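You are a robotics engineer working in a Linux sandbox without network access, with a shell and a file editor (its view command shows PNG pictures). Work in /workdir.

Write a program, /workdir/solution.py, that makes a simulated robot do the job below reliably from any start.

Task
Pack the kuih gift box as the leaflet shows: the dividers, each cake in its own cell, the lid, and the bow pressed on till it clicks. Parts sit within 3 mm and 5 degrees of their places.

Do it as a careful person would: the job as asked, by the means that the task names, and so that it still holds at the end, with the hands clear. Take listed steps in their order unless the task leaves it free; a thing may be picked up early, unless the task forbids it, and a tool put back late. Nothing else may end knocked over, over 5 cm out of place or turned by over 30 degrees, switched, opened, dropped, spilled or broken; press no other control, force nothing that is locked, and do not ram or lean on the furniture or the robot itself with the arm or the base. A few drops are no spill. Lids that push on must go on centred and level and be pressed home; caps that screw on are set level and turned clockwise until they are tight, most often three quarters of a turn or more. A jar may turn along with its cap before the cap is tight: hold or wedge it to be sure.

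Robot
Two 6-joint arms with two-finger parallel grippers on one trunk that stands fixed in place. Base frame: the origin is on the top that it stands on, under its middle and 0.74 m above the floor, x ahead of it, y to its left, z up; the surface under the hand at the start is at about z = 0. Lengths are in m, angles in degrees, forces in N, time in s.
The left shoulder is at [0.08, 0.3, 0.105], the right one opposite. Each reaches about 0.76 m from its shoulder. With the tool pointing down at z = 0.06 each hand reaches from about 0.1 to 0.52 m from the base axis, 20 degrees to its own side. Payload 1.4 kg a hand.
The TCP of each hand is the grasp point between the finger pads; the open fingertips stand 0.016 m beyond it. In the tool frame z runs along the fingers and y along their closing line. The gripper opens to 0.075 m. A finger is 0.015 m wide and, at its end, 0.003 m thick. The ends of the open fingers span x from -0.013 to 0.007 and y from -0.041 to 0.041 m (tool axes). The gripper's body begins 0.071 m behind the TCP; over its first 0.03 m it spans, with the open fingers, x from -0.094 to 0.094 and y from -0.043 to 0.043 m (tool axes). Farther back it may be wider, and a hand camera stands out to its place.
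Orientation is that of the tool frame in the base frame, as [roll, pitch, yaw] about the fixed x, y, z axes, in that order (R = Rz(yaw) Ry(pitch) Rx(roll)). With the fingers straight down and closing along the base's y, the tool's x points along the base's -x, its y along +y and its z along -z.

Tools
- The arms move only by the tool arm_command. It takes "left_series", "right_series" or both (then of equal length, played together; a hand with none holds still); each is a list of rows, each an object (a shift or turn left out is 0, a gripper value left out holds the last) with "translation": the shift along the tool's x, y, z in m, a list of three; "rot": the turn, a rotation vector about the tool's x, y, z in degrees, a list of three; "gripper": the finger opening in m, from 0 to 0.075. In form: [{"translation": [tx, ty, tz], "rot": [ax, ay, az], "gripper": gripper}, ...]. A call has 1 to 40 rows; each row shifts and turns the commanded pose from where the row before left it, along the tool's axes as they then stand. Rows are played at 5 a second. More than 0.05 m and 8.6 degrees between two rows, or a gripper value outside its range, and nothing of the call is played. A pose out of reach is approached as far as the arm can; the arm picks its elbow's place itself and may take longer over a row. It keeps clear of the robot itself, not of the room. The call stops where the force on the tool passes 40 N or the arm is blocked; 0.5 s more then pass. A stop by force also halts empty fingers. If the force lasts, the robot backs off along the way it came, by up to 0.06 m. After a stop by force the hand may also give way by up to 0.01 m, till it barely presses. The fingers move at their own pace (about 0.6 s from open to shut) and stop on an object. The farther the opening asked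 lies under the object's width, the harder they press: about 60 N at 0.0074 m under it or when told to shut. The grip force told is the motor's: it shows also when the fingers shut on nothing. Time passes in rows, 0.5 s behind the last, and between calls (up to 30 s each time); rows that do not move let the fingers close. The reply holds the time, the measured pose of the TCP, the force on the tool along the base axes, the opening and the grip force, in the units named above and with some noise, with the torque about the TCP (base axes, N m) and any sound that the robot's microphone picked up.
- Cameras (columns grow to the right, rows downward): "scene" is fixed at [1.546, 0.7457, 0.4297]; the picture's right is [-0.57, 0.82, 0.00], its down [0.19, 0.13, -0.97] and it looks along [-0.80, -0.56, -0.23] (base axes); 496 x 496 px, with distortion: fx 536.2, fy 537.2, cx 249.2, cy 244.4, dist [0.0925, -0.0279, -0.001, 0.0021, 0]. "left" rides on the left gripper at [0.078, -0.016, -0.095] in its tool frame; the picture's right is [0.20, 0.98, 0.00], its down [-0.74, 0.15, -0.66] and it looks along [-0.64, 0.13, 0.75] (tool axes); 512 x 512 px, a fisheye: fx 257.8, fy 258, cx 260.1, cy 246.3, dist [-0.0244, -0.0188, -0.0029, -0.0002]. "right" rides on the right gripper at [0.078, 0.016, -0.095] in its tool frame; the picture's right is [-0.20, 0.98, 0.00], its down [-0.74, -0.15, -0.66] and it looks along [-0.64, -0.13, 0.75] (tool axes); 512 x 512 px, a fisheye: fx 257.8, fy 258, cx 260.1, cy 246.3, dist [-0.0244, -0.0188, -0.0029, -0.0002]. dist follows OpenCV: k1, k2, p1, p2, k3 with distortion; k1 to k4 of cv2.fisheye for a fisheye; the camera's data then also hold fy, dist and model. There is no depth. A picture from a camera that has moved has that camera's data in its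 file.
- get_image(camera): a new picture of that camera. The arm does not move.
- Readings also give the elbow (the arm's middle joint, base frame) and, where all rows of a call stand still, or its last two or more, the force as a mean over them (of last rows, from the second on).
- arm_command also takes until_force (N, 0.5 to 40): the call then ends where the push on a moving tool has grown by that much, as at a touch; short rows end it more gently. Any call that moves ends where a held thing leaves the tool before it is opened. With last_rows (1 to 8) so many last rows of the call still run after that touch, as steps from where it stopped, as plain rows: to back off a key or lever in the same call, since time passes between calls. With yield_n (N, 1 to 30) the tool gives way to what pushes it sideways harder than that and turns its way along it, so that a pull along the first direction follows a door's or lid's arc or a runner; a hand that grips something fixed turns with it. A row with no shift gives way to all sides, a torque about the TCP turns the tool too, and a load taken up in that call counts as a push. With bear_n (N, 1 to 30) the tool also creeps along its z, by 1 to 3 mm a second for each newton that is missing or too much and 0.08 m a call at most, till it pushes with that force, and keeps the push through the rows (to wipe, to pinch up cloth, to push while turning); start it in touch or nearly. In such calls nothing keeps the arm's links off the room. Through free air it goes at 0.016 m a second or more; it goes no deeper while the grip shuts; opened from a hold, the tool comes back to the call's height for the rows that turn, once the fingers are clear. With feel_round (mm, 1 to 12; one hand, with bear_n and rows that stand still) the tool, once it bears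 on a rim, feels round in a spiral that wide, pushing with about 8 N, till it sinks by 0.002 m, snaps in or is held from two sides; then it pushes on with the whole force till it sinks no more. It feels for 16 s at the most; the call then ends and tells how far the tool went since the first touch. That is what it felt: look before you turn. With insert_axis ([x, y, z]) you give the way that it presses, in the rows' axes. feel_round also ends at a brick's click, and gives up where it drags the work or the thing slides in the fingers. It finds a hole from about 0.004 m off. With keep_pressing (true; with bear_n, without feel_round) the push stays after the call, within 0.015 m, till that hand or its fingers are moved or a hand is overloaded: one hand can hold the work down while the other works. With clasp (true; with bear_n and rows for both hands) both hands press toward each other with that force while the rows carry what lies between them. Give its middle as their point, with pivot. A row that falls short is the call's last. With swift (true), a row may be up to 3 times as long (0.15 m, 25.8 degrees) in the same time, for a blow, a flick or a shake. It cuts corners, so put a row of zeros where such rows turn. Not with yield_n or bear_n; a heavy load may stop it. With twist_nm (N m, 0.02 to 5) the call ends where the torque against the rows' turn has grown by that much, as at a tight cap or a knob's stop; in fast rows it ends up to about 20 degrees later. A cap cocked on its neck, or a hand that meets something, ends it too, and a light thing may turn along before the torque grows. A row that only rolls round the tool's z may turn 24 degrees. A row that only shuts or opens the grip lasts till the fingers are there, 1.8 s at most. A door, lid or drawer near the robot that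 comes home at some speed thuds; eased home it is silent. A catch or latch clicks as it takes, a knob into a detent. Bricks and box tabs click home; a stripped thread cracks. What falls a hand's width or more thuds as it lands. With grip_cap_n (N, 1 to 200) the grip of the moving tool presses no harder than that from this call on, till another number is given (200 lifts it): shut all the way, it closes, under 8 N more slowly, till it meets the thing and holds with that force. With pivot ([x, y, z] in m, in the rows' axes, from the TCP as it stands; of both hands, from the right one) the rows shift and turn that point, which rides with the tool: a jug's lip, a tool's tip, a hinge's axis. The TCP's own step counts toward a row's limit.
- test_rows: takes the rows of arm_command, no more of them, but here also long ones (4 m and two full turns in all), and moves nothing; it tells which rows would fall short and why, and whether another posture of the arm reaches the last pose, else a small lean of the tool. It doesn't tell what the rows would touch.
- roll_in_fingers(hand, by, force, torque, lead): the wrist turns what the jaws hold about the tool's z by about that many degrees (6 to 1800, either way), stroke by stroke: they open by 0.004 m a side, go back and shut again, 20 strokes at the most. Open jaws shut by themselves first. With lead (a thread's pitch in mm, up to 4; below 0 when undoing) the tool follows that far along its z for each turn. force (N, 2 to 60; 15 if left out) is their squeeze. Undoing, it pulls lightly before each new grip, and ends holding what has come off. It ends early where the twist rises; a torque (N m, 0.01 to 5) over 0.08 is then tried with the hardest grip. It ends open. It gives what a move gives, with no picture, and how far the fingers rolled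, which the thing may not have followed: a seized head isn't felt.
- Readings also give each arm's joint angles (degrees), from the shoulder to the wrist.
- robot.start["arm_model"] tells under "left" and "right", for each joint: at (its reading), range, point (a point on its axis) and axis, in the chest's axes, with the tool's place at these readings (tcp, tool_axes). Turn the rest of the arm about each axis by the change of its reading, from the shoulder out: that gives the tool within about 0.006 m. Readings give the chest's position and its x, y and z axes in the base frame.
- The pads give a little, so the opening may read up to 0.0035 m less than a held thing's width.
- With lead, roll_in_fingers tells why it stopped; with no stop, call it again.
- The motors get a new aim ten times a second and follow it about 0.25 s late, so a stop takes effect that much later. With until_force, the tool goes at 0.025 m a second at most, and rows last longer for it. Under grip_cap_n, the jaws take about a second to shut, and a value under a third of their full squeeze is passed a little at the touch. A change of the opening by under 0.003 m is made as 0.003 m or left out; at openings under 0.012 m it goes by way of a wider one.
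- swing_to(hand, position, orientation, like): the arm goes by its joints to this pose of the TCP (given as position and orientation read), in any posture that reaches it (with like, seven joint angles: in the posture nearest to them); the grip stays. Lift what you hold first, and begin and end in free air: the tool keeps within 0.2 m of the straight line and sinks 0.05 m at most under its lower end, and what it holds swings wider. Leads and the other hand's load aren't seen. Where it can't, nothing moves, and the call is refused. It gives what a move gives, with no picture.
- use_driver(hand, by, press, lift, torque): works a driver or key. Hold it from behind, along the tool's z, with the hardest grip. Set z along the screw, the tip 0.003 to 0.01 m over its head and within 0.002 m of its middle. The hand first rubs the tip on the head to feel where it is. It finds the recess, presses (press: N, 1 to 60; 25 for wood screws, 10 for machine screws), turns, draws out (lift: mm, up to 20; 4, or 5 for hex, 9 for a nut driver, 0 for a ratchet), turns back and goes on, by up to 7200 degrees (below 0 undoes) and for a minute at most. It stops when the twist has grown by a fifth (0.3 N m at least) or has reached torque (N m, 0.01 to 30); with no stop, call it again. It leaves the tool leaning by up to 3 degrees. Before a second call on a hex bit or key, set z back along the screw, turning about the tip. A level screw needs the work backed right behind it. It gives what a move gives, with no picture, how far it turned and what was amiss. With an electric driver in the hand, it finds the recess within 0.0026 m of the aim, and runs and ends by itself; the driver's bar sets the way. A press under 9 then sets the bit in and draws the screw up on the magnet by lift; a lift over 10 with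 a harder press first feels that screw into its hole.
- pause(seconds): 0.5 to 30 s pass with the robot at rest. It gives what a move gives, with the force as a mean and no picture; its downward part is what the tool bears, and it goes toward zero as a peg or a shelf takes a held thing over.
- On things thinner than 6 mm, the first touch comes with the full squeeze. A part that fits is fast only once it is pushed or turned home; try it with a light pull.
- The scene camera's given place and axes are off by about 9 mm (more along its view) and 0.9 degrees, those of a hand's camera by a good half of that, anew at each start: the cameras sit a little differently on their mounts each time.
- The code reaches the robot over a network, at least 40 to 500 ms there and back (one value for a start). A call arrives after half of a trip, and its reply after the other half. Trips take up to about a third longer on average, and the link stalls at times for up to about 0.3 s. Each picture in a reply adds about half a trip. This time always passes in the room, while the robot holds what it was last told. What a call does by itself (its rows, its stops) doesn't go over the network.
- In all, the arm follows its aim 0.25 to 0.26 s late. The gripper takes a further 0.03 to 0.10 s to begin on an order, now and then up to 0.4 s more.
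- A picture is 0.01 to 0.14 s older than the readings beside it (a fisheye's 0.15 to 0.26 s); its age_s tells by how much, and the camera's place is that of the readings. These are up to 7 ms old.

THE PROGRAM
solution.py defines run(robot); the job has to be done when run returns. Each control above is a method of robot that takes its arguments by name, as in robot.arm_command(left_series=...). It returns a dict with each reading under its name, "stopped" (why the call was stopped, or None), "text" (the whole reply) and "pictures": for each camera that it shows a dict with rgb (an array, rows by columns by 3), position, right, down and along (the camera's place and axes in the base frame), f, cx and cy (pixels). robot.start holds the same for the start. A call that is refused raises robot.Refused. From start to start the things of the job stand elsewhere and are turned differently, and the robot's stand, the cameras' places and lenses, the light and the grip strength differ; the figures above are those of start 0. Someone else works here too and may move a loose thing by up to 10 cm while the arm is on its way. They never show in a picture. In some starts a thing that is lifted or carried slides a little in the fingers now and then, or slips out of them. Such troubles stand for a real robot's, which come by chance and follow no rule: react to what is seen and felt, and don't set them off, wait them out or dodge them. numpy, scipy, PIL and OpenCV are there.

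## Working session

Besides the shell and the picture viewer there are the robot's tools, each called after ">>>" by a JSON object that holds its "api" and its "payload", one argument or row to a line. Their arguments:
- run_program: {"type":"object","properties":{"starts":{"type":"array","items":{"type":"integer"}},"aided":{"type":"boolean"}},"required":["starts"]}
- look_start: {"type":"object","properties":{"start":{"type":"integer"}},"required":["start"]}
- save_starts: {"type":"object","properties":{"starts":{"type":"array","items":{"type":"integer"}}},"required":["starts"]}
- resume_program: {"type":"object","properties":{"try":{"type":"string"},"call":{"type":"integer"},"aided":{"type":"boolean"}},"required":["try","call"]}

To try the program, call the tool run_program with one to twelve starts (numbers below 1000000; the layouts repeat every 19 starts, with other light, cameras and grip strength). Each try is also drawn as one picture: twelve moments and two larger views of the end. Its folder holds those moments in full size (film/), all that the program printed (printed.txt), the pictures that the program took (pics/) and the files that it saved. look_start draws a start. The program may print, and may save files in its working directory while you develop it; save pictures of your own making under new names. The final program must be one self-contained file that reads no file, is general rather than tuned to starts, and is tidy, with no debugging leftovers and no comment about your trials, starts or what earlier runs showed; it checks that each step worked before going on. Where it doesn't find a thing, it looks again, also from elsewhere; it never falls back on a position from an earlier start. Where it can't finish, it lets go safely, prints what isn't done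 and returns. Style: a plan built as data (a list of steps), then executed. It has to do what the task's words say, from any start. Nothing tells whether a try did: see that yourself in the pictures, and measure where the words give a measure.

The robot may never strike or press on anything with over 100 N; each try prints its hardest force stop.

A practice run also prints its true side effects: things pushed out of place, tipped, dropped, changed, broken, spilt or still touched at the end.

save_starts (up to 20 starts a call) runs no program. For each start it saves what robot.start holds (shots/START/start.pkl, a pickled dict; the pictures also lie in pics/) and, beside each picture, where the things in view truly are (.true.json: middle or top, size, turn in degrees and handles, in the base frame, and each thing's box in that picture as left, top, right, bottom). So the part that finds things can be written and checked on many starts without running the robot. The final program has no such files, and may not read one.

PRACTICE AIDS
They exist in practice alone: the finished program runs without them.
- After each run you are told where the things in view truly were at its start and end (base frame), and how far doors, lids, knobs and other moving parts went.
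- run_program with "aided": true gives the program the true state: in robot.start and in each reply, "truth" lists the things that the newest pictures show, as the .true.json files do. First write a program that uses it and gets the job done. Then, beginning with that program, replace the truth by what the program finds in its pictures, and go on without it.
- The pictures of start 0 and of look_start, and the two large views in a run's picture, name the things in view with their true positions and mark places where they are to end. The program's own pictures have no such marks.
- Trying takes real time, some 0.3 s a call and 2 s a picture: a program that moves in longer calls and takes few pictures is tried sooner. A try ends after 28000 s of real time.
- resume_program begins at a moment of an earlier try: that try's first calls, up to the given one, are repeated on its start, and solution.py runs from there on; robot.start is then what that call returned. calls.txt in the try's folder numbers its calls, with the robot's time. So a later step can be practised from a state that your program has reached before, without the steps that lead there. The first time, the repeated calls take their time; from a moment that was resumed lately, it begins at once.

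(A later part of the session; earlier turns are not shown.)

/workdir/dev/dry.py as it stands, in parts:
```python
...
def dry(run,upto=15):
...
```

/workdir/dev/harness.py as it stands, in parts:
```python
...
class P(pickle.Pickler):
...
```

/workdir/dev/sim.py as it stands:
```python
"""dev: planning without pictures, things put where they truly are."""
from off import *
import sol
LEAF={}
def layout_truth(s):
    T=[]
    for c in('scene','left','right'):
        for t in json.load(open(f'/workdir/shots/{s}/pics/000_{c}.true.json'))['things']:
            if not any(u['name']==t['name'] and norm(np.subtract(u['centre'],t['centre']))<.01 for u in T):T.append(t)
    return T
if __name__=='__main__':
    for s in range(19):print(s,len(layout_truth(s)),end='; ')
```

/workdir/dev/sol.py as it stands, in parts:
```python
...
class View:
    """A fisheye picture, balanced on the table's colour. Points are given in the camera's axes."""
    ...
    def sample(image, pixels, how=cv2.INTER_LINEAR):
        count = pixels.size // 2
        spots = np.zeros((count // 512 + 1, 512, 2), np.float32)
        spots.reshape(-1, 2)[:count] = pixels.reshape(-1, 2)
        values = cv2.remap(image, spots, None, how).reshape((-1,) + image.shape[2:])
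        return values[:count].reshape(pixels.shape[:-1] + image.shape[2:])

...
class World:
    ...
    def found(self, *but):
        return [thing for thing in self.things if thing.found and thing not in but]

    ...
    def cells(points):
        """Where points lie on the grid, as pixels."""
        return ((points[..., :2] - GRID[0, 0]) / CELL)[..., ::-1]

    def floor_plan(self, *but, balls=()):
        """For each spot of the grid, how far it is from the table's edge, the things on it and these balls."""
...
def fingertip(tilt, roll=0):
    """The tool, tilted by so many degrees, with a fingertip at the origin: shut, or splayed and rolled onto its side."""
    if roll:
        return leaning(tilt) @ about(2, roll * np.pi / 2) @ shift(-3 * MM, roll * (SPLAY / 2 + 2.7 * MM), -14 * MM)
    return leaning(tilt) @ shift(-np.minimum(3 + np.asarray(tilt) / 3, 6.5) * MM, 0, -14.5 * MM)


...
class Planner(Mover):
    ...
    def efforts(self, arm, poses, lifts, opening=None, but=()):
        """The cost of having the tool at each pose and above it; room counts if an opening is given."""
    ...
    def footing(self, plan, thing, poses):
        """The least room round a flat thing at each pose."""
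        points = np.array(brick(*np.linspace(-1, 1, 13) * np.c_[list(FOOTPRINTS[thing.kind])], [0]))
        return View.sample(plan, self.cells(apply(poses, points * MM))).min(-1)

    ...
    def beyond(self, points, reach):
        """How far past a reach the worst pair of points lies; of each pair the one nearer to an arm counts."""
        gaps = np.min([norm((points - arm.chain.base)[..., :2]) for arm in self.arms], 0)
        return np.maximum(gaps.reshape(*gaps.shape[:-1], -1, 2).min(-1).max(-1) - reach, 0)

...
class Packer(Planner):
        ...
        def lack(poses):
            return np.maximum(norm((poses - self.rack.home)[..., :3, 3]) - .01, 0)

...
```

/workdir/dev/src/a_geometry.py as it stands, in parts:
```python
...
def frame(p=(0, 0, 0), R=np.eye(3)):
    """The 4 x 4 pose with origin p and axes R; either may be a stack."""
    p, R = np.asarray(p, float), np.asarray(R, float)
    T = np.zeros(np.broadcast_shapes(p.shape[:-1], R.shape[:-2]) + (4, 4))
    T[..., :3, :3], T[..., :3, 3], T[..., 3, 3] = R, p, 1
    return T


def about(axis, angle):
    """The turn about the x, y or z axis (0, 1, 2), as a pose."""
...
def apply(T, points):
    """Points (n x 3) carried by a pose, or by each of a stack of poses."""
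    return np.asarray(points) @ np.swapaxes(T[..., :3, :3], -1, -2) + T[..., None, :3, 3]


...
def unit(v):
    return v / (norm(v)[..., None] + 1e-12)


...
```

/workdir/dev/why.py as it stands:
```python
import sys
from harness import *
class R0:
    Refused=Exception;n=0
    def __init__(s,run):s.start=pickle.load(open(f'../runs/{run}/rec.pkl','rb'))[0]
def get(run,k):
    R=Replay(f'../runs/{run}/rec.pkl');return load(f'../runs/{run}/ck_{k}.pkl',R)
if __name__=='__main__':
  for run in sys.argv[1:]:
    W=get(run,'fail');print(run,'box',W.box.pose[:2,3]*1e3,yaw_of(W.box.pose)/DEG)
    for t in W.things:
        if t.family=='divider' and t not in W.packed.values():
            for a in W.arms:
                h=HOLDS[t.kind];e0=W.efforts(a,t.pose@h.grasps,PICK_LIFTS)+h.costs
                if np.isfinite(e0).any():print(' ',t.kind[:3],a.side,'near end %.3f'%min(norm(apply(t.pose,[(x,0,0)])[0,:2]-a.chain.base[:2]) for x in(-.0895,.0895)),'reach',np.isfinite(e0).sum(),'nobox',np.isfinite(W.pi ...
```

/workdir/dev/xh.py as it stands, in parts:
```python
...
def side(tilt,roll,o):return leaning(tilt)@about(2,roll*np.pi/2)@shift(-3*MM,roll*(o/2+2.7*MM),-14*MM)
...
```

>>> {"api": "run_program", "payload": {
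  "starts": [13,14,15,16,17,18],
  "aided": true
}}

```text
start 13: the program ran to its end; ended at 41 s after 22 calls; force stops 0; side effects: none; picture: runs/056_start13/film.png
truly, at the start (base frame, m): gift box middle [0.491, 0.072, 0.019], turned -87.0 degrees; yellow divider middle [0.772, 0.148, 0.017], turned 158.0 degrees; yellow divider middle [0.76, 0.118, 0.017], turned 158.0 degrees; white divider middle [0.748, 0.088, 0.017], turned 158.0 degrees; white divider middle [0.736, 0.059, 0.017], turned 158.0 degrees; yellow tapioca cake middle [0.216, 0.031, 0.018], turned -175.0 degrees; pink layer cake middle [0.27, 0.108, 0.018], turned -168.0 degrees; blue rice cake middle [0.151, 0.02, 0.018], turned -172.0 degrees; green rice cake middle [0.281, 0.043, 0.018], turned -165.0 degrees; red bean cake middle [0.14, 0.085, 0.017], turned -169.0 degrees; green rice cake middle [0.292, -0.022, 0.018], turned -173.0 degrees; blue rice cake middle [0.162, -0.045, 0.018], turned -166.0 degrees; pink layer cake middle [0.205, 0.096, 0.018], turned -170.0 degrees; yellow tapioca cake middle [0.227, -0.034, 0.018], turned -174.0 degrees; clear lid middle [0.763, -0.252, 0.016], turned -174.0 degrees; ribbon bow middle [0.46, -0.148, 0.018], turned -77.0 degrees
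truly, at the end (base frame, m): gift box middle [0.491, 0.072, 0.019], turned -87.0 degrees; yellow divider middle [0.772, 0.148, 0.017], turned 158.0 degrees; yellow divider middle [0.76, 0.118, 0.017], turned 158.0 degrees; white divider middle [0.748, 0.088, 0.017], turned 158.0 degrees; white divider middle [0.736, 0.059, 0.017], turned 158.0 degrees; yellow tapioca cake middle [0.216, 0.031, 0.018], turned -175.0 degrees; pink layer cake middle [0.27, 0.108, 0.018], turned -168.0 degrees; blue rice cake middle [0.151, 0.02, 0.018], turned -172.0 degrees; green rice cake middle [0.281, 0.043, 0.018], turned -165.0 degrees; red bean cake middle [0.14, 0.085, 0.017], turned -169.0 degrees; green rice cake middle [0.292, -0.022, 0.018], turned -173.0 degrees; blue rice cake middle [0.162, -0.045, 0.018], turned -166.0 degrees; pink layer cake middle [0.205, 0.096, 0.018], turned -170.0 degrees; yellow tapioca cake middle [0.227, -0.034, 0.018], turned -174.0 degrees; clear lid middle [0.763, -0.252, 0.016], turned -174.0 degrees; ribbon bow middle [0.46, -0.148, 0.018], turned -77.0 degrees
real 36s cpu 6s looks 9 calls 22

start 14: the program ran to its end; ended at 40 s after 24 calls; force stops 0; side effects: none; picture: runs/056_start14/film.png
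truly, at the start (base frame, m): gift box middle [0.477, 0.005, 0.019], turned -86.0 degrees; yellow divider middle [0.68, 0.188, 0.017], turned -170.0 degrees; yellow divider middle [0.685, 0.156, 0.017], turned -170.0 degrees; white divider middle [0.691, 0.125, 0.017], turned -170.0 degrees; white divider middle [0.696, 0.093, 0.017], turned -170.0 degrees; yellow tapioca cake middle [0.227, -0.036, 0.018], turned 170.0 degrees; pink layer cake middle [0.298, 0.024, 0.018], turned 177.0 degrees; blue rice cake middle [0.161, -0.03, 0.018], turned 173.0 degrees; green rice cake middle [0.292, -0.042, 0.018], turned 180.0 degrees; red bean cake middle [0.167, 0.036, 0.017], turned 176.0 degrees; green rice cake middle [0.287, -0.108, 0.018], turned 172.0 degrees; blue rice cake middle [0.155, -0.096, 0.018], turned 179.0 degrees; pink layer cake middle [0.233, 0.03, 0.018], turned 175.0 degrees; yellow tapioca cake middle [0.221, -0.102, 0.018], turned 171.0 degrees; clear lid middle [0.803, -0.099, 0.016], turned -169.0 degrees; ribbon bow middle [0.376, -0.211, 0.018], turned 115.0 degrees
truly, at the end (base frame, m): gift box middle [0.477, 0.005, 0.019], turned -86.0 degrees; yellow divider middle [0.68, 0.188, 0.017], turned -170.0 degrees; yellow divider middle [0.685, 0.156, 0.017], turned -170.0 degrees; white divider middle [0.691, 0.125, 0.017], turned -170.0 degrees; white divider middle [0.696, 0.093, 0.017], turned -170.0 degrees; yellow tapioca cake middle [0.227, -0.036, 0.018], turned 170.0 degrees; pink layer cake middle [0.298, 0.024, 0.018], turned 177.0 degrees; blue rice cake middle [0.161, -0.03, 0.018], turned 173.0 degrees; green rice cake middle [0.292, -0.042, 0.018], turned 180.0 degrees; red bean cake middle [0.167, 0.036, 0.017], turned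 176.0 degrees; green rice cake middle [0.287, -0.108, 0.018], turned 172.0 degrees; blue rice cake middle [0.155, -0.096, 0.018], turned 179.0 degrees; pink layer cake middle [0.233, 0.03, 0.018], turned 175.0 degrees; yellow tapioca cake middle [0.221, -0.102, 0.018], turned 171.0 degrees; clear lid middle [0.803, -0.099, 0.016], turned -169.0 degrees; ribbon bow middle [0.376, -0.211, 0.018], turned 115.0 degrees
real 38s cpu 7s looks 10 calls 24

start 15: the program ran to its end; ended at 40 s after 22 calls; force stops 0; side effects: none; picture: runs/056_start15/film.png
truly, at the start (base frame, m): gift box middle [0.526, 0.06, 0.019], turned 4.0 degrees; yellow divider middle [0.797, 0.199, 0.017], turned 141.0 degrees; yellow divider middle [0.777, 0.174, 0.017], turned 141.0 degrees; white divider middle [0.757, 0.149, 0.017], turned 141.0 degrees; white divider middle [0.736, 0.124, 0.017], turned 141.0 degrees; yellow tapioca cake middle [0.243, 0.053, 0.018], turned 142.0 degrees; pink layer cake middle [0.334, 0.073, 0.018], turned 149.0 degrees; blue rice cake middle [0.187, 0.089, 0.018], turned 145.0 degrees; green rice cake middle [0.298, 0.017, 0.018], turned 152.0 degrees; red bean cake middle [0.223, 0.144, 0.017], turned 148.0 degrees; green rice cake middle [0.263, -0.038, 0.018], turned 144.0 degrees; blue rice cake middle [0.152, 0.033, 0.018], turned 151.0 degrees; pink layer cake middle [0.278, 0.109, 0.018], turned 147.0 degrees; yellow tapioca cake middle [0.207, -0.003, 0.018], turned 143.0 degrees; clear lid middle [0.73, -0.203, 0.016], turned -21.0 degrees; ribbon bow middle [0.398, -0.215, 0.018], turned -54.0 degrees
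truly, at the end (base frame, m): gift box middle [0.526, 0.06, 0.019], turned 4.0 degrees; yellow divider middle [0.797, 0.199, 0.017], turned 141.0 degrees; yellow divider middle [0.777, 0.174, 0.017], turned 141.0 degrees; white divider middle [0.757, 0.149, 0.017], turned 141.0 degrees; white divider middle [0.736, 0.124, 0.017], turned 141.0 degrees; yellow tapioca cake middle [0.243, 0.053, 0.018], turned 142.0 degrees; pink layer cake middle [0.334, 0.073, 0.018], turned 149.0 degrees; blue rice cake middle [0.187, 0.089, 0.018], turned 145.0 degrees; green rice cake middle [0.298, 0.017, 0.018], turned 152.0 degrees; red bean cake middle [0.223, 0.144, 0.017], turned 148.0 degrees; green rice cake middle [0.263, -0.038, 0.018], turned 144.0 degrees; blue rice cake middle [0.152, 0.033, 0.018], turned 151.0 degrees; pink layer cake middle [0.278, 0.109, 0.018], turned 147.0 degrees; yellow tapioca cake middle [0.207, -0.003, 0.018], turned 143.0 degrees; clear lid middle [0.73, -0.203, 0.016], turned -21.0 degrees; ribbon bow middle [0.398, -0.215, 0.018], turned -54.0 degrees
real 35s cpu 6s looks 9 calls 22

start 16: the program ran to its end; ended at 64 s after 34 calls; force stops 0; side effects: none; picture: runs/056_start16/film.png
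truly, at the start (base frame, m): gift box middle [0.477, -0.059, 0.019], turned -121.0 degrees; yellow divider middle [0.169, -0.052, 0.017], turned -41.0 degrees; yellow divider middle [0.19, -0.028, 0.017], turned -41.0 degrees; white divider middle [0.211, -0.004, 0.017], turned -41.0 degrees; white divider middle [0.232, 0.02, 0.017], turned -41.0 degrees; yellow tapioca cake middle [0.541, -0.412, 0.018], turned -32.0 degrees; pink layer cake middle [0.452, -0.44, 0.018], turned -25.0 degrees; blue rice cake middle [0.599, -0.443, 0.018], turned -29.0 degrees; green rice cake middle [0.482, -0.382, 0.018], turned -22.0 degrees; red bean cake middle [0.569, -0.501, 0.017], turned -26.0 degrees; green rice cake middle [0.512, -0.323, 0.018], turned -30.0 degrees; blue rice cake middle [0.63, -0.384, 0.018], turned -23.0 degrees; pink layer cake middle [0.51, -0.471, 0.018], turned -27.0 degrees; yellow tapioca cake middle [0.571, -0.354, 0.018], turned -31.0 degrees; clear lid middle [0.326, 0.158, 0.016], turned 117.0 degrees; ribbon bow middle [0.328, -0.223, 0.018], turned -134.0 degrees
truly, at the end (base frame, m): gift box middle [0.477, -0.059, 0.019], turned -121.0 degrees; yellow divider middle [0.169, -0.052, 0.017], turned -41.0 degrees; yellow divider middle [0.19, -0.028, 0.017], turned -41.0 degrees; white divider middle [0.211, -0.004, 0.017], turned -41.0 degrees; white divider middle [0.232, 0.02, 0.017], turned -41.0 degrees; yellow tapioca cake middle [0.541, -0.412, 0.018], turned -32.0 degrees; pink layer cake middle [0.452, -0.44, 0.018], turned -25.0 degrees; blue rice cake middle [0.599, -0.443, 0.018], turned -29.0 degrees; green rice cake middle [0.482, -0.382, 0.018], turned -22.0 degrees; red bean cake middle [0.569, -0.501, 0.017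], turned -26.0 degrees; green rice cake middle [0.512, -0.323, 0.018], turned -30.0 degrees; blue rice cake middle [0.63, -0.384, 0.018], turned -23.0 degrees; pink layer cake middle [0.51, -0.471, 0.018], turned -27.0 degrees; yellow tapioca cake middle [0.571, -0.354, 0.018], turned -31.0 degrees; clear lid middle [0.326, 0.158, 0.016], turned 117.0 degrees; ribbon bow middle [0.328, -0.223, 0.018], turned -134.0 degrees
real 57s cpu 11s looks 15 calls 34

start 17: the program ran to its end; ended at 36 s after 20 calls; force stops 0; side effects: none; picture: runs/056_start17/film.png
truly, at the start (base frame, m): gift box middle [0.481, 0.041, 0.019], turned 111.0 degrees; yellow divider middle [0.76, 0.198, 0.017], turned 151.0 degrees; yellow divider middle [0.744, 0.17, 0.017], turned 151.0 degrees; white divider middle [0.729, 0.142, 0.017], turned 151.0 degrees; white divider middle [0.713, 0.114, 0.017], turned 151.0 degrees; yellow tapioca cake middle [0.222, -0.092, 0.018], turned 173.0 degrees; pink layer cake middle [0.29, -0.028, 0.018], turned -180.0 degrees; blue rice cake middle [0.156, -0.09, 0.018], turned 176.0 degrees; green rice cake middle [0.288, -0.094, 0.018], turned -177.0 degrees; red bean cake middle [0.158, -0.024, 0.017], turned 179.0 degrees; green rice cake middle [0.286, -0.16, 0.018], turned 175.0 degrees; blue rice cake middle [0.154, -0.156, 0.018], turned -178.0 degrees; pink layer cake middle [0.224, -0.026, 0.018], turned 178.0 degrees; yellow tapioca cake middle [0.22, -0.158, 0.018], turned 174.0 degrees; clear lid middle [0.768, -0.083, 0.016], turned 175.0 degrees; ribbon bow middle [0.423, -0.171, 0.018], turned -74.0 degrees
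truly, at the end (base frame, m): gift box middle [0.481, 0.041, 0.019], turned 111.0 degrees; yellow divider middle [0.76, 0.198, 0.017], turned 151.0 degrees; yellow divider middle [0.744, 0.17, 0.017], turned 151.0 degrees; white divider middle [0.729, 0.142, 0.017], turned 151.0 degrees; white divider middle [0.713, 0.114, 0.017], turned 151.0 degrees; yellow tapioca cake middle [0.222, -0.092, 0.018], turned 173.0 degrees; pink layer cake middle [0.29, -0.028, 0.018], turned -180.0 degrees; blue rice cake middle [0.156, -0.09, 0.018], turned 176.0 degrees; green rice cake middle [0.288, -0.094, 0.018], turned -177.0 degrees; red bean cake middle [0.158, -0.024, 0.017], turned 179.0 degrees; green rice cake middle [0.286, -0.16, 0.018], turned 175.0 degrees; blue rice cake middle [0.154, -0.156, 0.018], turned -178.0 degrees; pink layer cake middle [0.224, -0.026, 0.018], turned 178.0 degrees; yellow tapioca cake middle [0.22, -0.158, 0.018], turned 174.0 degrees; clear lid middle [0.768, -0.083, 0.016], turned 175.0 degrees; ribbon bow middle [0.423, -0.171, 0.018], turned -74.0 degrees
real 34s cpu 7s looks 8 calls 20

start 18: the program ran to its end; ended at 37 s after 22 calls; force stops 0; side effects: none; picture: runs/056_start18/film.png
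truly, at the start (base frame, m): gift box middle [0.323, 0.225, 0.019], turned -36.0 degrees; yellow divider middle [0.49, 0.395, 0.017], turned -148.0 degrees; yellow divider middle [0.507, 0.367, 0.017], turned -148.0 degrees; white divider middle [0.524, 0.34, 0.017], turned -148.0 degrees; white divider middle [0.54, 0.313, 0.017], turned -148.0 degrees; yellow tapioca cake middle [0.247, -0.076, 0.018], turned -136.0 degrees; pink layer cake middle [0.241, 0.017, 0.018], turned -129.0 degrees; blue rice cake middle [0.204, -0.126, 0.018], turned -133.0 degrees; green rice cake middle [0.291, -0.026, 0.018], turned -126.0 degrees; red bean cake middle [0.154, -0.082, 0.017], turned -130.0 degrees; green rice cake middle [0.341, -0.07, 0.018], turned -134.0 degrees; blue rice cake middle [0.254, -0.169, 0.018], turned -127.0 degrees; pink layer cake middle [0.198, -0.033, 0.018], turned -131.0 degrees; yellow tapioca cake middle [0.297, -0.12, 0.018], turned -135.0 degrees; clear lid middle [0.745, 0.211, 0.016], turned 37.0 degrees; ribbon bow middle [0.447, 0.097, 0.018], turned -18.0 degrees
truly, at the end (base frame, m): gift box middle [0.323, 0.225, 0.019], turned -36.0 degrees; yellow divider middle [0.49, 0.395, 0.017], turned -148.0 degrees; yellow divider middle [0.507, 0.367, 0.017], turned -148.0 degrees; white divider middle [0.524, 0.34, 0.017], turned -148.0 degrees; white divider middle [0.54, 0.313, 0.017], turned -148.0 degrees; yellow tapioca cake middle [0.247, -0.076, 0.018], turned -136.0 degrees; pink layer cake middle [0.241, 0.017, 0.018], turned -129.0 degrees; blue rice cake middle [0.204, -0.126, 0.018], turned -133.0 degrees; green rice cake middle [0.291, -0.026, 0.018], turned -126.0 degrees; red bean cake middle [0.154, -0.082,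 0.017], turned -130.0 degrees; green rice cake middle [0.341, -0.07, 0.018], turned -134.0 degrees; blue rice cake middle [0.254, -0.169, 0.018], turned -127.0 degrees; pink layer cake middle [0.198, -0.033, 0.018], turned -131.0 degrees; yellow tapioca cake middle [0.297, -0.12, 0.018], turned -135.0 degrees; clear lid middle [0.745, 0.211, 0.016], turned 37.0 degrees; ribbon bow middle [0.447, 0.097, 0.018], turned -18.0 degrees
real 33s cpu 6s looks 9 calls 22
```

```bash
cd /workdir/dev; echo "053_start0 053_start1 028_start2 053_start3 055_start4 055_start5 055_start6 055_start7 055_start8 053_start9 055_start10 054_start11 055_start12 056_start13 056_start14 056_start15 056_start16 056_start17 056_start18" > all.txt
cat > dall.sh <<'E'
#!/bin/bash
cd /workdir/dev; export OMP_NUM_THREADS=1 OPENBLAS_NUM_THREADS=1
tr ' ' '\n' < all.txt | xargs -P2 -n1 python3 dry.py 2>&1 | sort -k1.6n
E
chmod +x dall.sh; time ./dall.sh
```

```text
start0 RACKls9/60 BOXr(45,-3) l41:1.2 l41:1.4 l41:1.3 l41:1.4 RACKl8/48 LIDrs2/66 BOXl(45,11) LIDrs3/60 . . . . . . l20:2.5 . . FAIL there is no way to take the lid to its place 17s
start1 l10:0.4 l20:0.4 l20:0.6 l20:0.6 . . . . . . . . . l32:1.0 l20:0.6 2s
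start2 r0:0.6 r0:2.2 r10:0.6 r10:0.7 . . . . . . r35:2.7 . . r18:0.6 r20:0.6 1s
start3 BOXl(36,19) RACKl4/48 l46:1.5 l46:1.5 l41:1.3 l41:1.4 RACKl3/48 LIDrs6/54 BOXl(33,19) . . . . . . r35:3.0 . . FAIL there is no way to take the lid to its place 13s
start4 BOXl(45,-1) l53:2.6 l53:2.7 l46:5.0 BOXr(45,-13) l53:2.6 LIDrs4/60 . . . . . . . . . FAIL there is no way to take the lid to its place 7s
start5 RACKls6/48 l35:1.0 l41:1.0 l35:1.4 l35:2.1 RACKls5/48 LIDr9/48 BOXl(43,9) . . . . . . r35:3.2 . . r38:1.4 l20:0.8 16s
start6 BOXr(45,23) l41:1.2 l41:1.3 l41:1.3 l41:1.4 . . . . . . . . . FAIL there is no way to take the lid to its place 5s
start7 l20:0.5 l20:0.5 l28:0.6 l28:0.6 LIDls11/54 . . . . . . l20:2.6 . . l38:1.5 l28:0.9 2s
start8 l20:0.5 l20:0.5 l28:0.6 l28:0.6 . . . . . . . . . l25:0.7 l20:0.5 1s
start9 BOXl(36,28) RACKls12/60 l41:1.4 l41:1.5 l41:1.3 l41:1.4 RACKls11/60 . . . . . . . . . l38:1.4 l35:1.2 5s
start10 RACKls11/66 BOXl(48,26) l35:1.0 l35:1.0 l35:1.1 l41:1.2 RACKls10/48 LIDr12/48 . . . . . . . . . FAIL there is no way to take the lid to its place 9s
start11 RACKls13/60 BOXl(53,-3) l41:1.1 l41:1.3 l41:1.3 l46:1.7 RACKls12/60 LIDrs17/54 BOXl(48,26) . . . . . . . . . FAIL there is no way to take the lid to its place 13s
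start12 RACKls7/66 l41:1.0 l35:1.1 l41:1.6 BOXl(45,23) l41:1.2 RACKls6/48 LIDr8/48 . . . . . . . . . FAIL there is no way to take the lid to its place 5s
start13 RACKl9/48 l41:1.1 l41:1.1 l35:1.1 l35:1.3 RACKl8/48 . . l35:2.6 . . . . . . FAIL there is no way to take the lid to its place 3s
start14 RACKl4/48 l35:0.8 l35:0.8 l35:1.1 l35:1.3 RACKl3/48 LIDrs12/72 BOXl(43,19) LIDr9/48 . . . . . . . . . r44:2.0 l35:1.3 15s
start15 RACKl13/48 l35:1.0 l41:1.2 l35:1.1 l50:2.2 RACKl12/48 LIDr9/48 BOXl(48,21) . . . . . . . . . FAIL there is no way to take the lid to its place 11s
start16 r20:0.7 r35:1.1 r20:0.7 r28:0.8 . . . . . . . . . r25:0.9 r20:0.7 1s
start17 RACKl6/48 l41:1.4 l41:1.5 l35:1.0 l35:1.2 RACKl5/48 LIDrs4/60 LIDr11/48 . . r35:3.2 . . . . . . r38:1.5 r35:1.2 4s
start18 l20:0.4 l20:0.4 l28:0.7 l28:0.7 LIDls10/54 . . . . . . . . . l38:1.4 l20:0.6 2s
real	1m11.037s
user	2m17.215s
sys	0m3.126s
```

```bash
cd /workdir/dev; cat lay4.py
```

```text
from sim import *
import cv2
B=[np.array([.06,.3]),np.array([.06,-.3])]
ims=[]
for s in range(19):
    T=layout_truth(s);D=[t for t in T if 'divider' in t['name']];o=[]
    for t in D:
        u=np.array([np.cos(t['yaw']*DEG),np.sin(t['yaw']*DEG)]);c=np.array(t['centre'][:2])
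        d,b,sg=min((norm(c+sg*.0895*u-B[b]),b,sg) for b in(0,1) for sg in(1,-1))
        v=c+sg*.0895*u-B[b];o.append('%s%.0f/%.0f'%('lr'[b],d*1e3,wrap(np.arctan2(*u[::-1])-np.arctan2(*v[::-1]),np.pi)/DEG))
    L=[t for t in T if 'lid' in t['name']]
    print(s,*o,'lid',*['%.0f'%(1e3*min(norm(np.array(t['centre'][:2])-b) for b in B)) for t in L])
    im=np.full((330,300,3),255,np.uint8);P=lambda p:(int(150-p[1]*260),int(300-p[0]*300*260/300))
    for t in T:
        u=np.array([np.cos(t['yaw']*DEG),np.sin(t['yaw']*DEG)]);v=np.array([-u[1],u[0]]);c=np.array(t['centre'][:2]);a,b=np.array(t['size'][:2])/2
        cv2.polylines(im,[np.array([P(c+i*a*u+j*b*v) for i,j in((1,1),(1,-1),(-1,-1),(-1,1))])],1,(0,0,0) if 'box' in t['name'] else (0,140,200) if 'lid' in t['name'] else (200,0,0),1)
    for b in B:cv2.circle(im,P(b),4,(0,0,255),-1);cv2.circle(im,P(b),int(.62*260),(200,200,255),1)
    cv2.putText(im,str(s),(5,20),0,.6,(0,0,0),2);ims.append(im[50:])
ims.append(ims[0]*0)
cv2.imwrite('v.png',np.vstack([np.hstack(ims[i:i+5]) for i in range(0,20,5)]))
```

```bash
cd /workdir/dev; cat > top.py <<'E'
"""top views of worlds"""
from why import *
S=300
def top(W,title='',extra=()):
    im=np.full((330,400,3),255,np.uint8);P=lambda p:(int(200-p[1]*S),int(315-p[0]*S))
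    plan=W.floor_plan(*W.found())
    yy,xx=np.mgrid[:330,:400];pts=np.stack([(315-yy)/S,(200-xx)/S],-1)
    im[View.sample(plan,W.cells(pts))>0]=(225,235,245)
    for t in W.found():
        col=dict(box=(0,0,0),lid=(0,140,200),rack=(30,70,120),tray=(0,150,0),leaflet=(150,150,150),bow=(0,100,0)).get(t.kind,(200,0,0))
        for c in t.bulk.corners[:1] if t.kind in('leaflet','box','rack','tray','lid') else [np.concatenate(t.bulk.corners)]:
            h=cv2.convexHull(np.array([P(p) for p in apply(t.pose,c)],np.int32));cv2.polylines(im,[h],1,col,1)
    for a in W.arms:
        b=a.chain.base;cv2.circle(im,P(b),4,(0,0,255),-1);cv2.circle(im,P(b),int(.62*S),(200,200,255),1)
    for p in extra:cv2.circle(im,P(p),2,(255,0,255),-1)
    cv2.putText(im,title,(5,20),0,.6,(0,0,0),2);return im
def sheet(ims,c=4):
    ims=ims+[ims[0]*0]*(-len(ims)%c);cv2.imwrite('v.png',np.vstack([np.hstack(ims[i:i+c]) for i in range(0,len(ims),c)]))
if __name__=='__main__':
    sheet([top(get(r,0),r[4:]) for r in sys.argv[1:]])
E
python3 top.py $(tr ' ' '\n' < all.txt | grep -v -E "start(1|2|8|16|18|7|17)$")
```

```text
(no output)
```

View /workdir/dev/v.png

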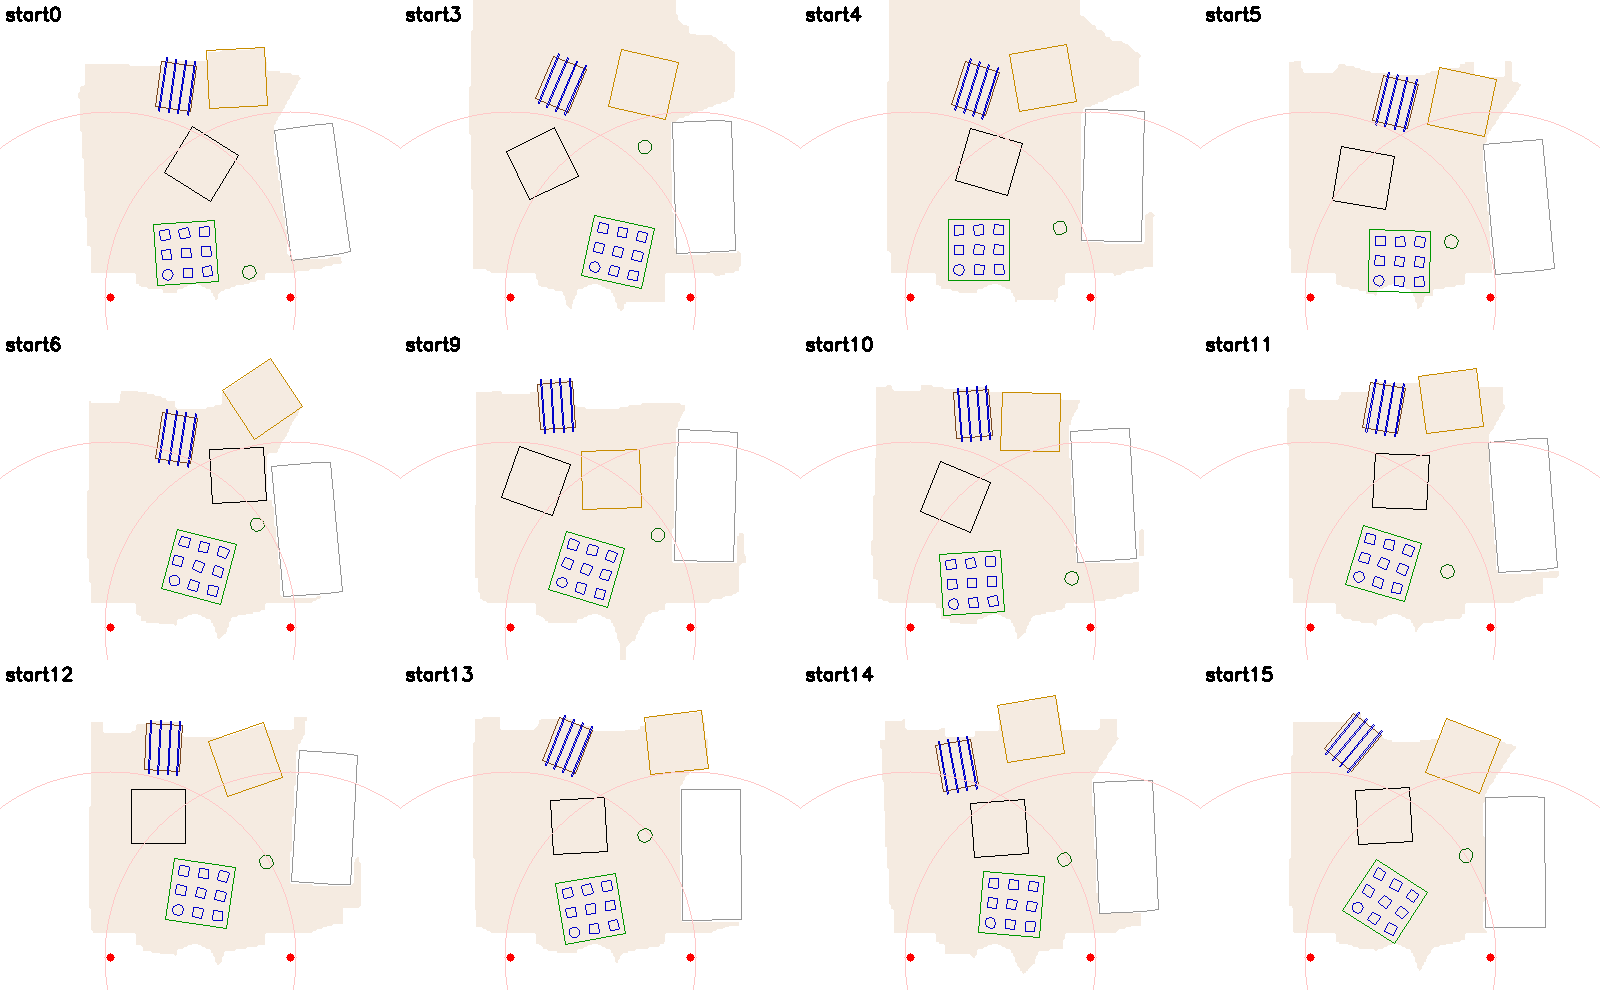

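```bash
cd /workdir/dev; cat > hdbg.py <<'E'
from top import *
def hd(W,thing,lack,*but):
    self=W;plan, here = self.floor_plan(thing, *but), thing.pose
    turns, lengths = np.array([0, -15, 15, 180, 165, 195]), np.arange(0, .2, .01)
    tilts, yaws = np.arange(30, 73, 6), np.arange(-30, 31, 10)[:, None]
    print('lack',lack(here).round(3),'foot',self.footing(plan,thing,here).round(3))
    for spot in apply(here, np.array(BEARINGS[thing.kind]) * MM):
        pulls = about(2, turns * DEG)[:, :3, :3] @ unit((spot - here[:3, 3]) * [1, 1, 0])
        paths = frame(pulls[:, None] * lengths[:, None]) @ here
        room = np.minimum.accumulate(self.footing(plan, thing, paths), 1)
        costs = np.where(room >= min(room[0, 0] - 2 * MM, .012), lack(paths) + .05 * lengths, np.inf)
        turn, far = np.unravel_index(costs.argmin(), costs.shape);path = paths[turn, :far + 1];o=[]
        for arm, roll in itertools.product(self.arms, (-1, 0, 1)) if far > 1 else ():
            heading, opening = np.arctan2(*(spot - arm.chain.base)[1::-1]), SPLAY * abs(roll)
            hands = (frame(spot) @ about(2, heading + yaws * DEG) @ fingertip(tilts, roll)).reshape(-1, 4, 4)
            poses = (path @ inv(here))[:, None] @ hands
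            e0=self.efforts(arm, poses[[0, far // 2, far]], PICK_LIFTS).max(0).min()
            e= self.efforts(arm, poses[[0, far // 2, far]], PICK_LIFTS, opening, (thing, *but)).max(0).min()
            if np.isfinite(e0):o.append('%s%d:%.1f/%.1f'%(arm.side[0],roll,e0,e))
        print((spot[:2]*1e3).round(),'pull',(pulls[turn,:2]*far).round(),'cost %.0f'%(costs.min()*1e3),*o)
for r in sys.argv[1:]:
    W=get(r,0);print(r)
    hd(W,W.lid,lambda poses: W.beyond(apply(poses, np.zeros((2, 3))), .6),W.box)
E
python3 hdbg.py 056_start13 055_start6 055_start4 053_start0
```

```text
056_start13
lack 0.116 foot -0.003
[ 690. -224.] pull [-0.  0.] cost 116
[ 699. -304.] pull [-0. -0.] cost 116
[ 744. -339.] pull [-0. -0.] cost 116
[ 823. -330.] pull [ 0. -0.] cost 116
[ 858. -285.] pull [ 0. -0.] cost 116
[ 849. -206.] pull [0. 0.] cost 116
[ 805. -171.] pull [0. 0.] cost 116
[ 725. -180.] pull [-0.  0.] cost 116
055_start6
lack 0.167 foot -0.003
[ 733. -220.] pull [-0. -0.] cost 167
[ 778. -286.] pull [-0. -0.] cost 167
[ 834. -297.] pull [ 0. -0.] cost 167
[ 900. -252.] pull [-1.  0.] cost 159
[ 910. -196.] pull [0. 0.] cost 167
[ 865. -130.] pull [0. 0.] cost 167
[ 809. -120.] pull [-0.  0.] cost 167
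[ 743. -165.] pull [-1.  0.] cost 159
055_start4
lack 0.146 foot 0.028
[ 704. -119.] pull [-16.   0.] cost 8 r-1:0.0/0.2 r0:-0.0/0.7 r1:0.1/0.3
[ 718. -197.] pull [-2. -1.] cost 127 r-1:0.0/0.3 r0:-0.0/0.6 r1:0.1/0.3
[ 764. -230.] pull [-1. -2.] cost 138 r-1:0.1/inf r0:0.0/inf r1:0.1/1.2
[ 843. -216.] pull [-2.  2.] cost 129
[ 875. -170.] pull [-16.   0.] cost 8
[862. -91.] pull [-2. -1.] cost 127
[815. -59.] pull [-1. -2.] cost 138
[737. -72.] pull [-2.  2.] cost 129 r-1:0.1/0.3 r0:0.0/inf r1:0.1/0.3
053_start0
lack 0.151 foot -0.003
[707. -88.] pull [-1.  0.] cost 142
[ 712. -168.] pull [-2. -1.] cost 132 r-1:0.0/0.3 r0:-0.1/0.5 r1:0.0/0.3
[ 754. -206.] pull [-0. -0.] cost 151
[ 834. -201.] pull [ 0. -0.] cost 151
[ 872. -159.] pull [-1.  0.] cost 142
[867. -79.] pull [-2. -1.] cost 132
[825. -41.] pull [0. 0.] cost 151
[745. -46.] pull [-0.  0.] cost 151
```

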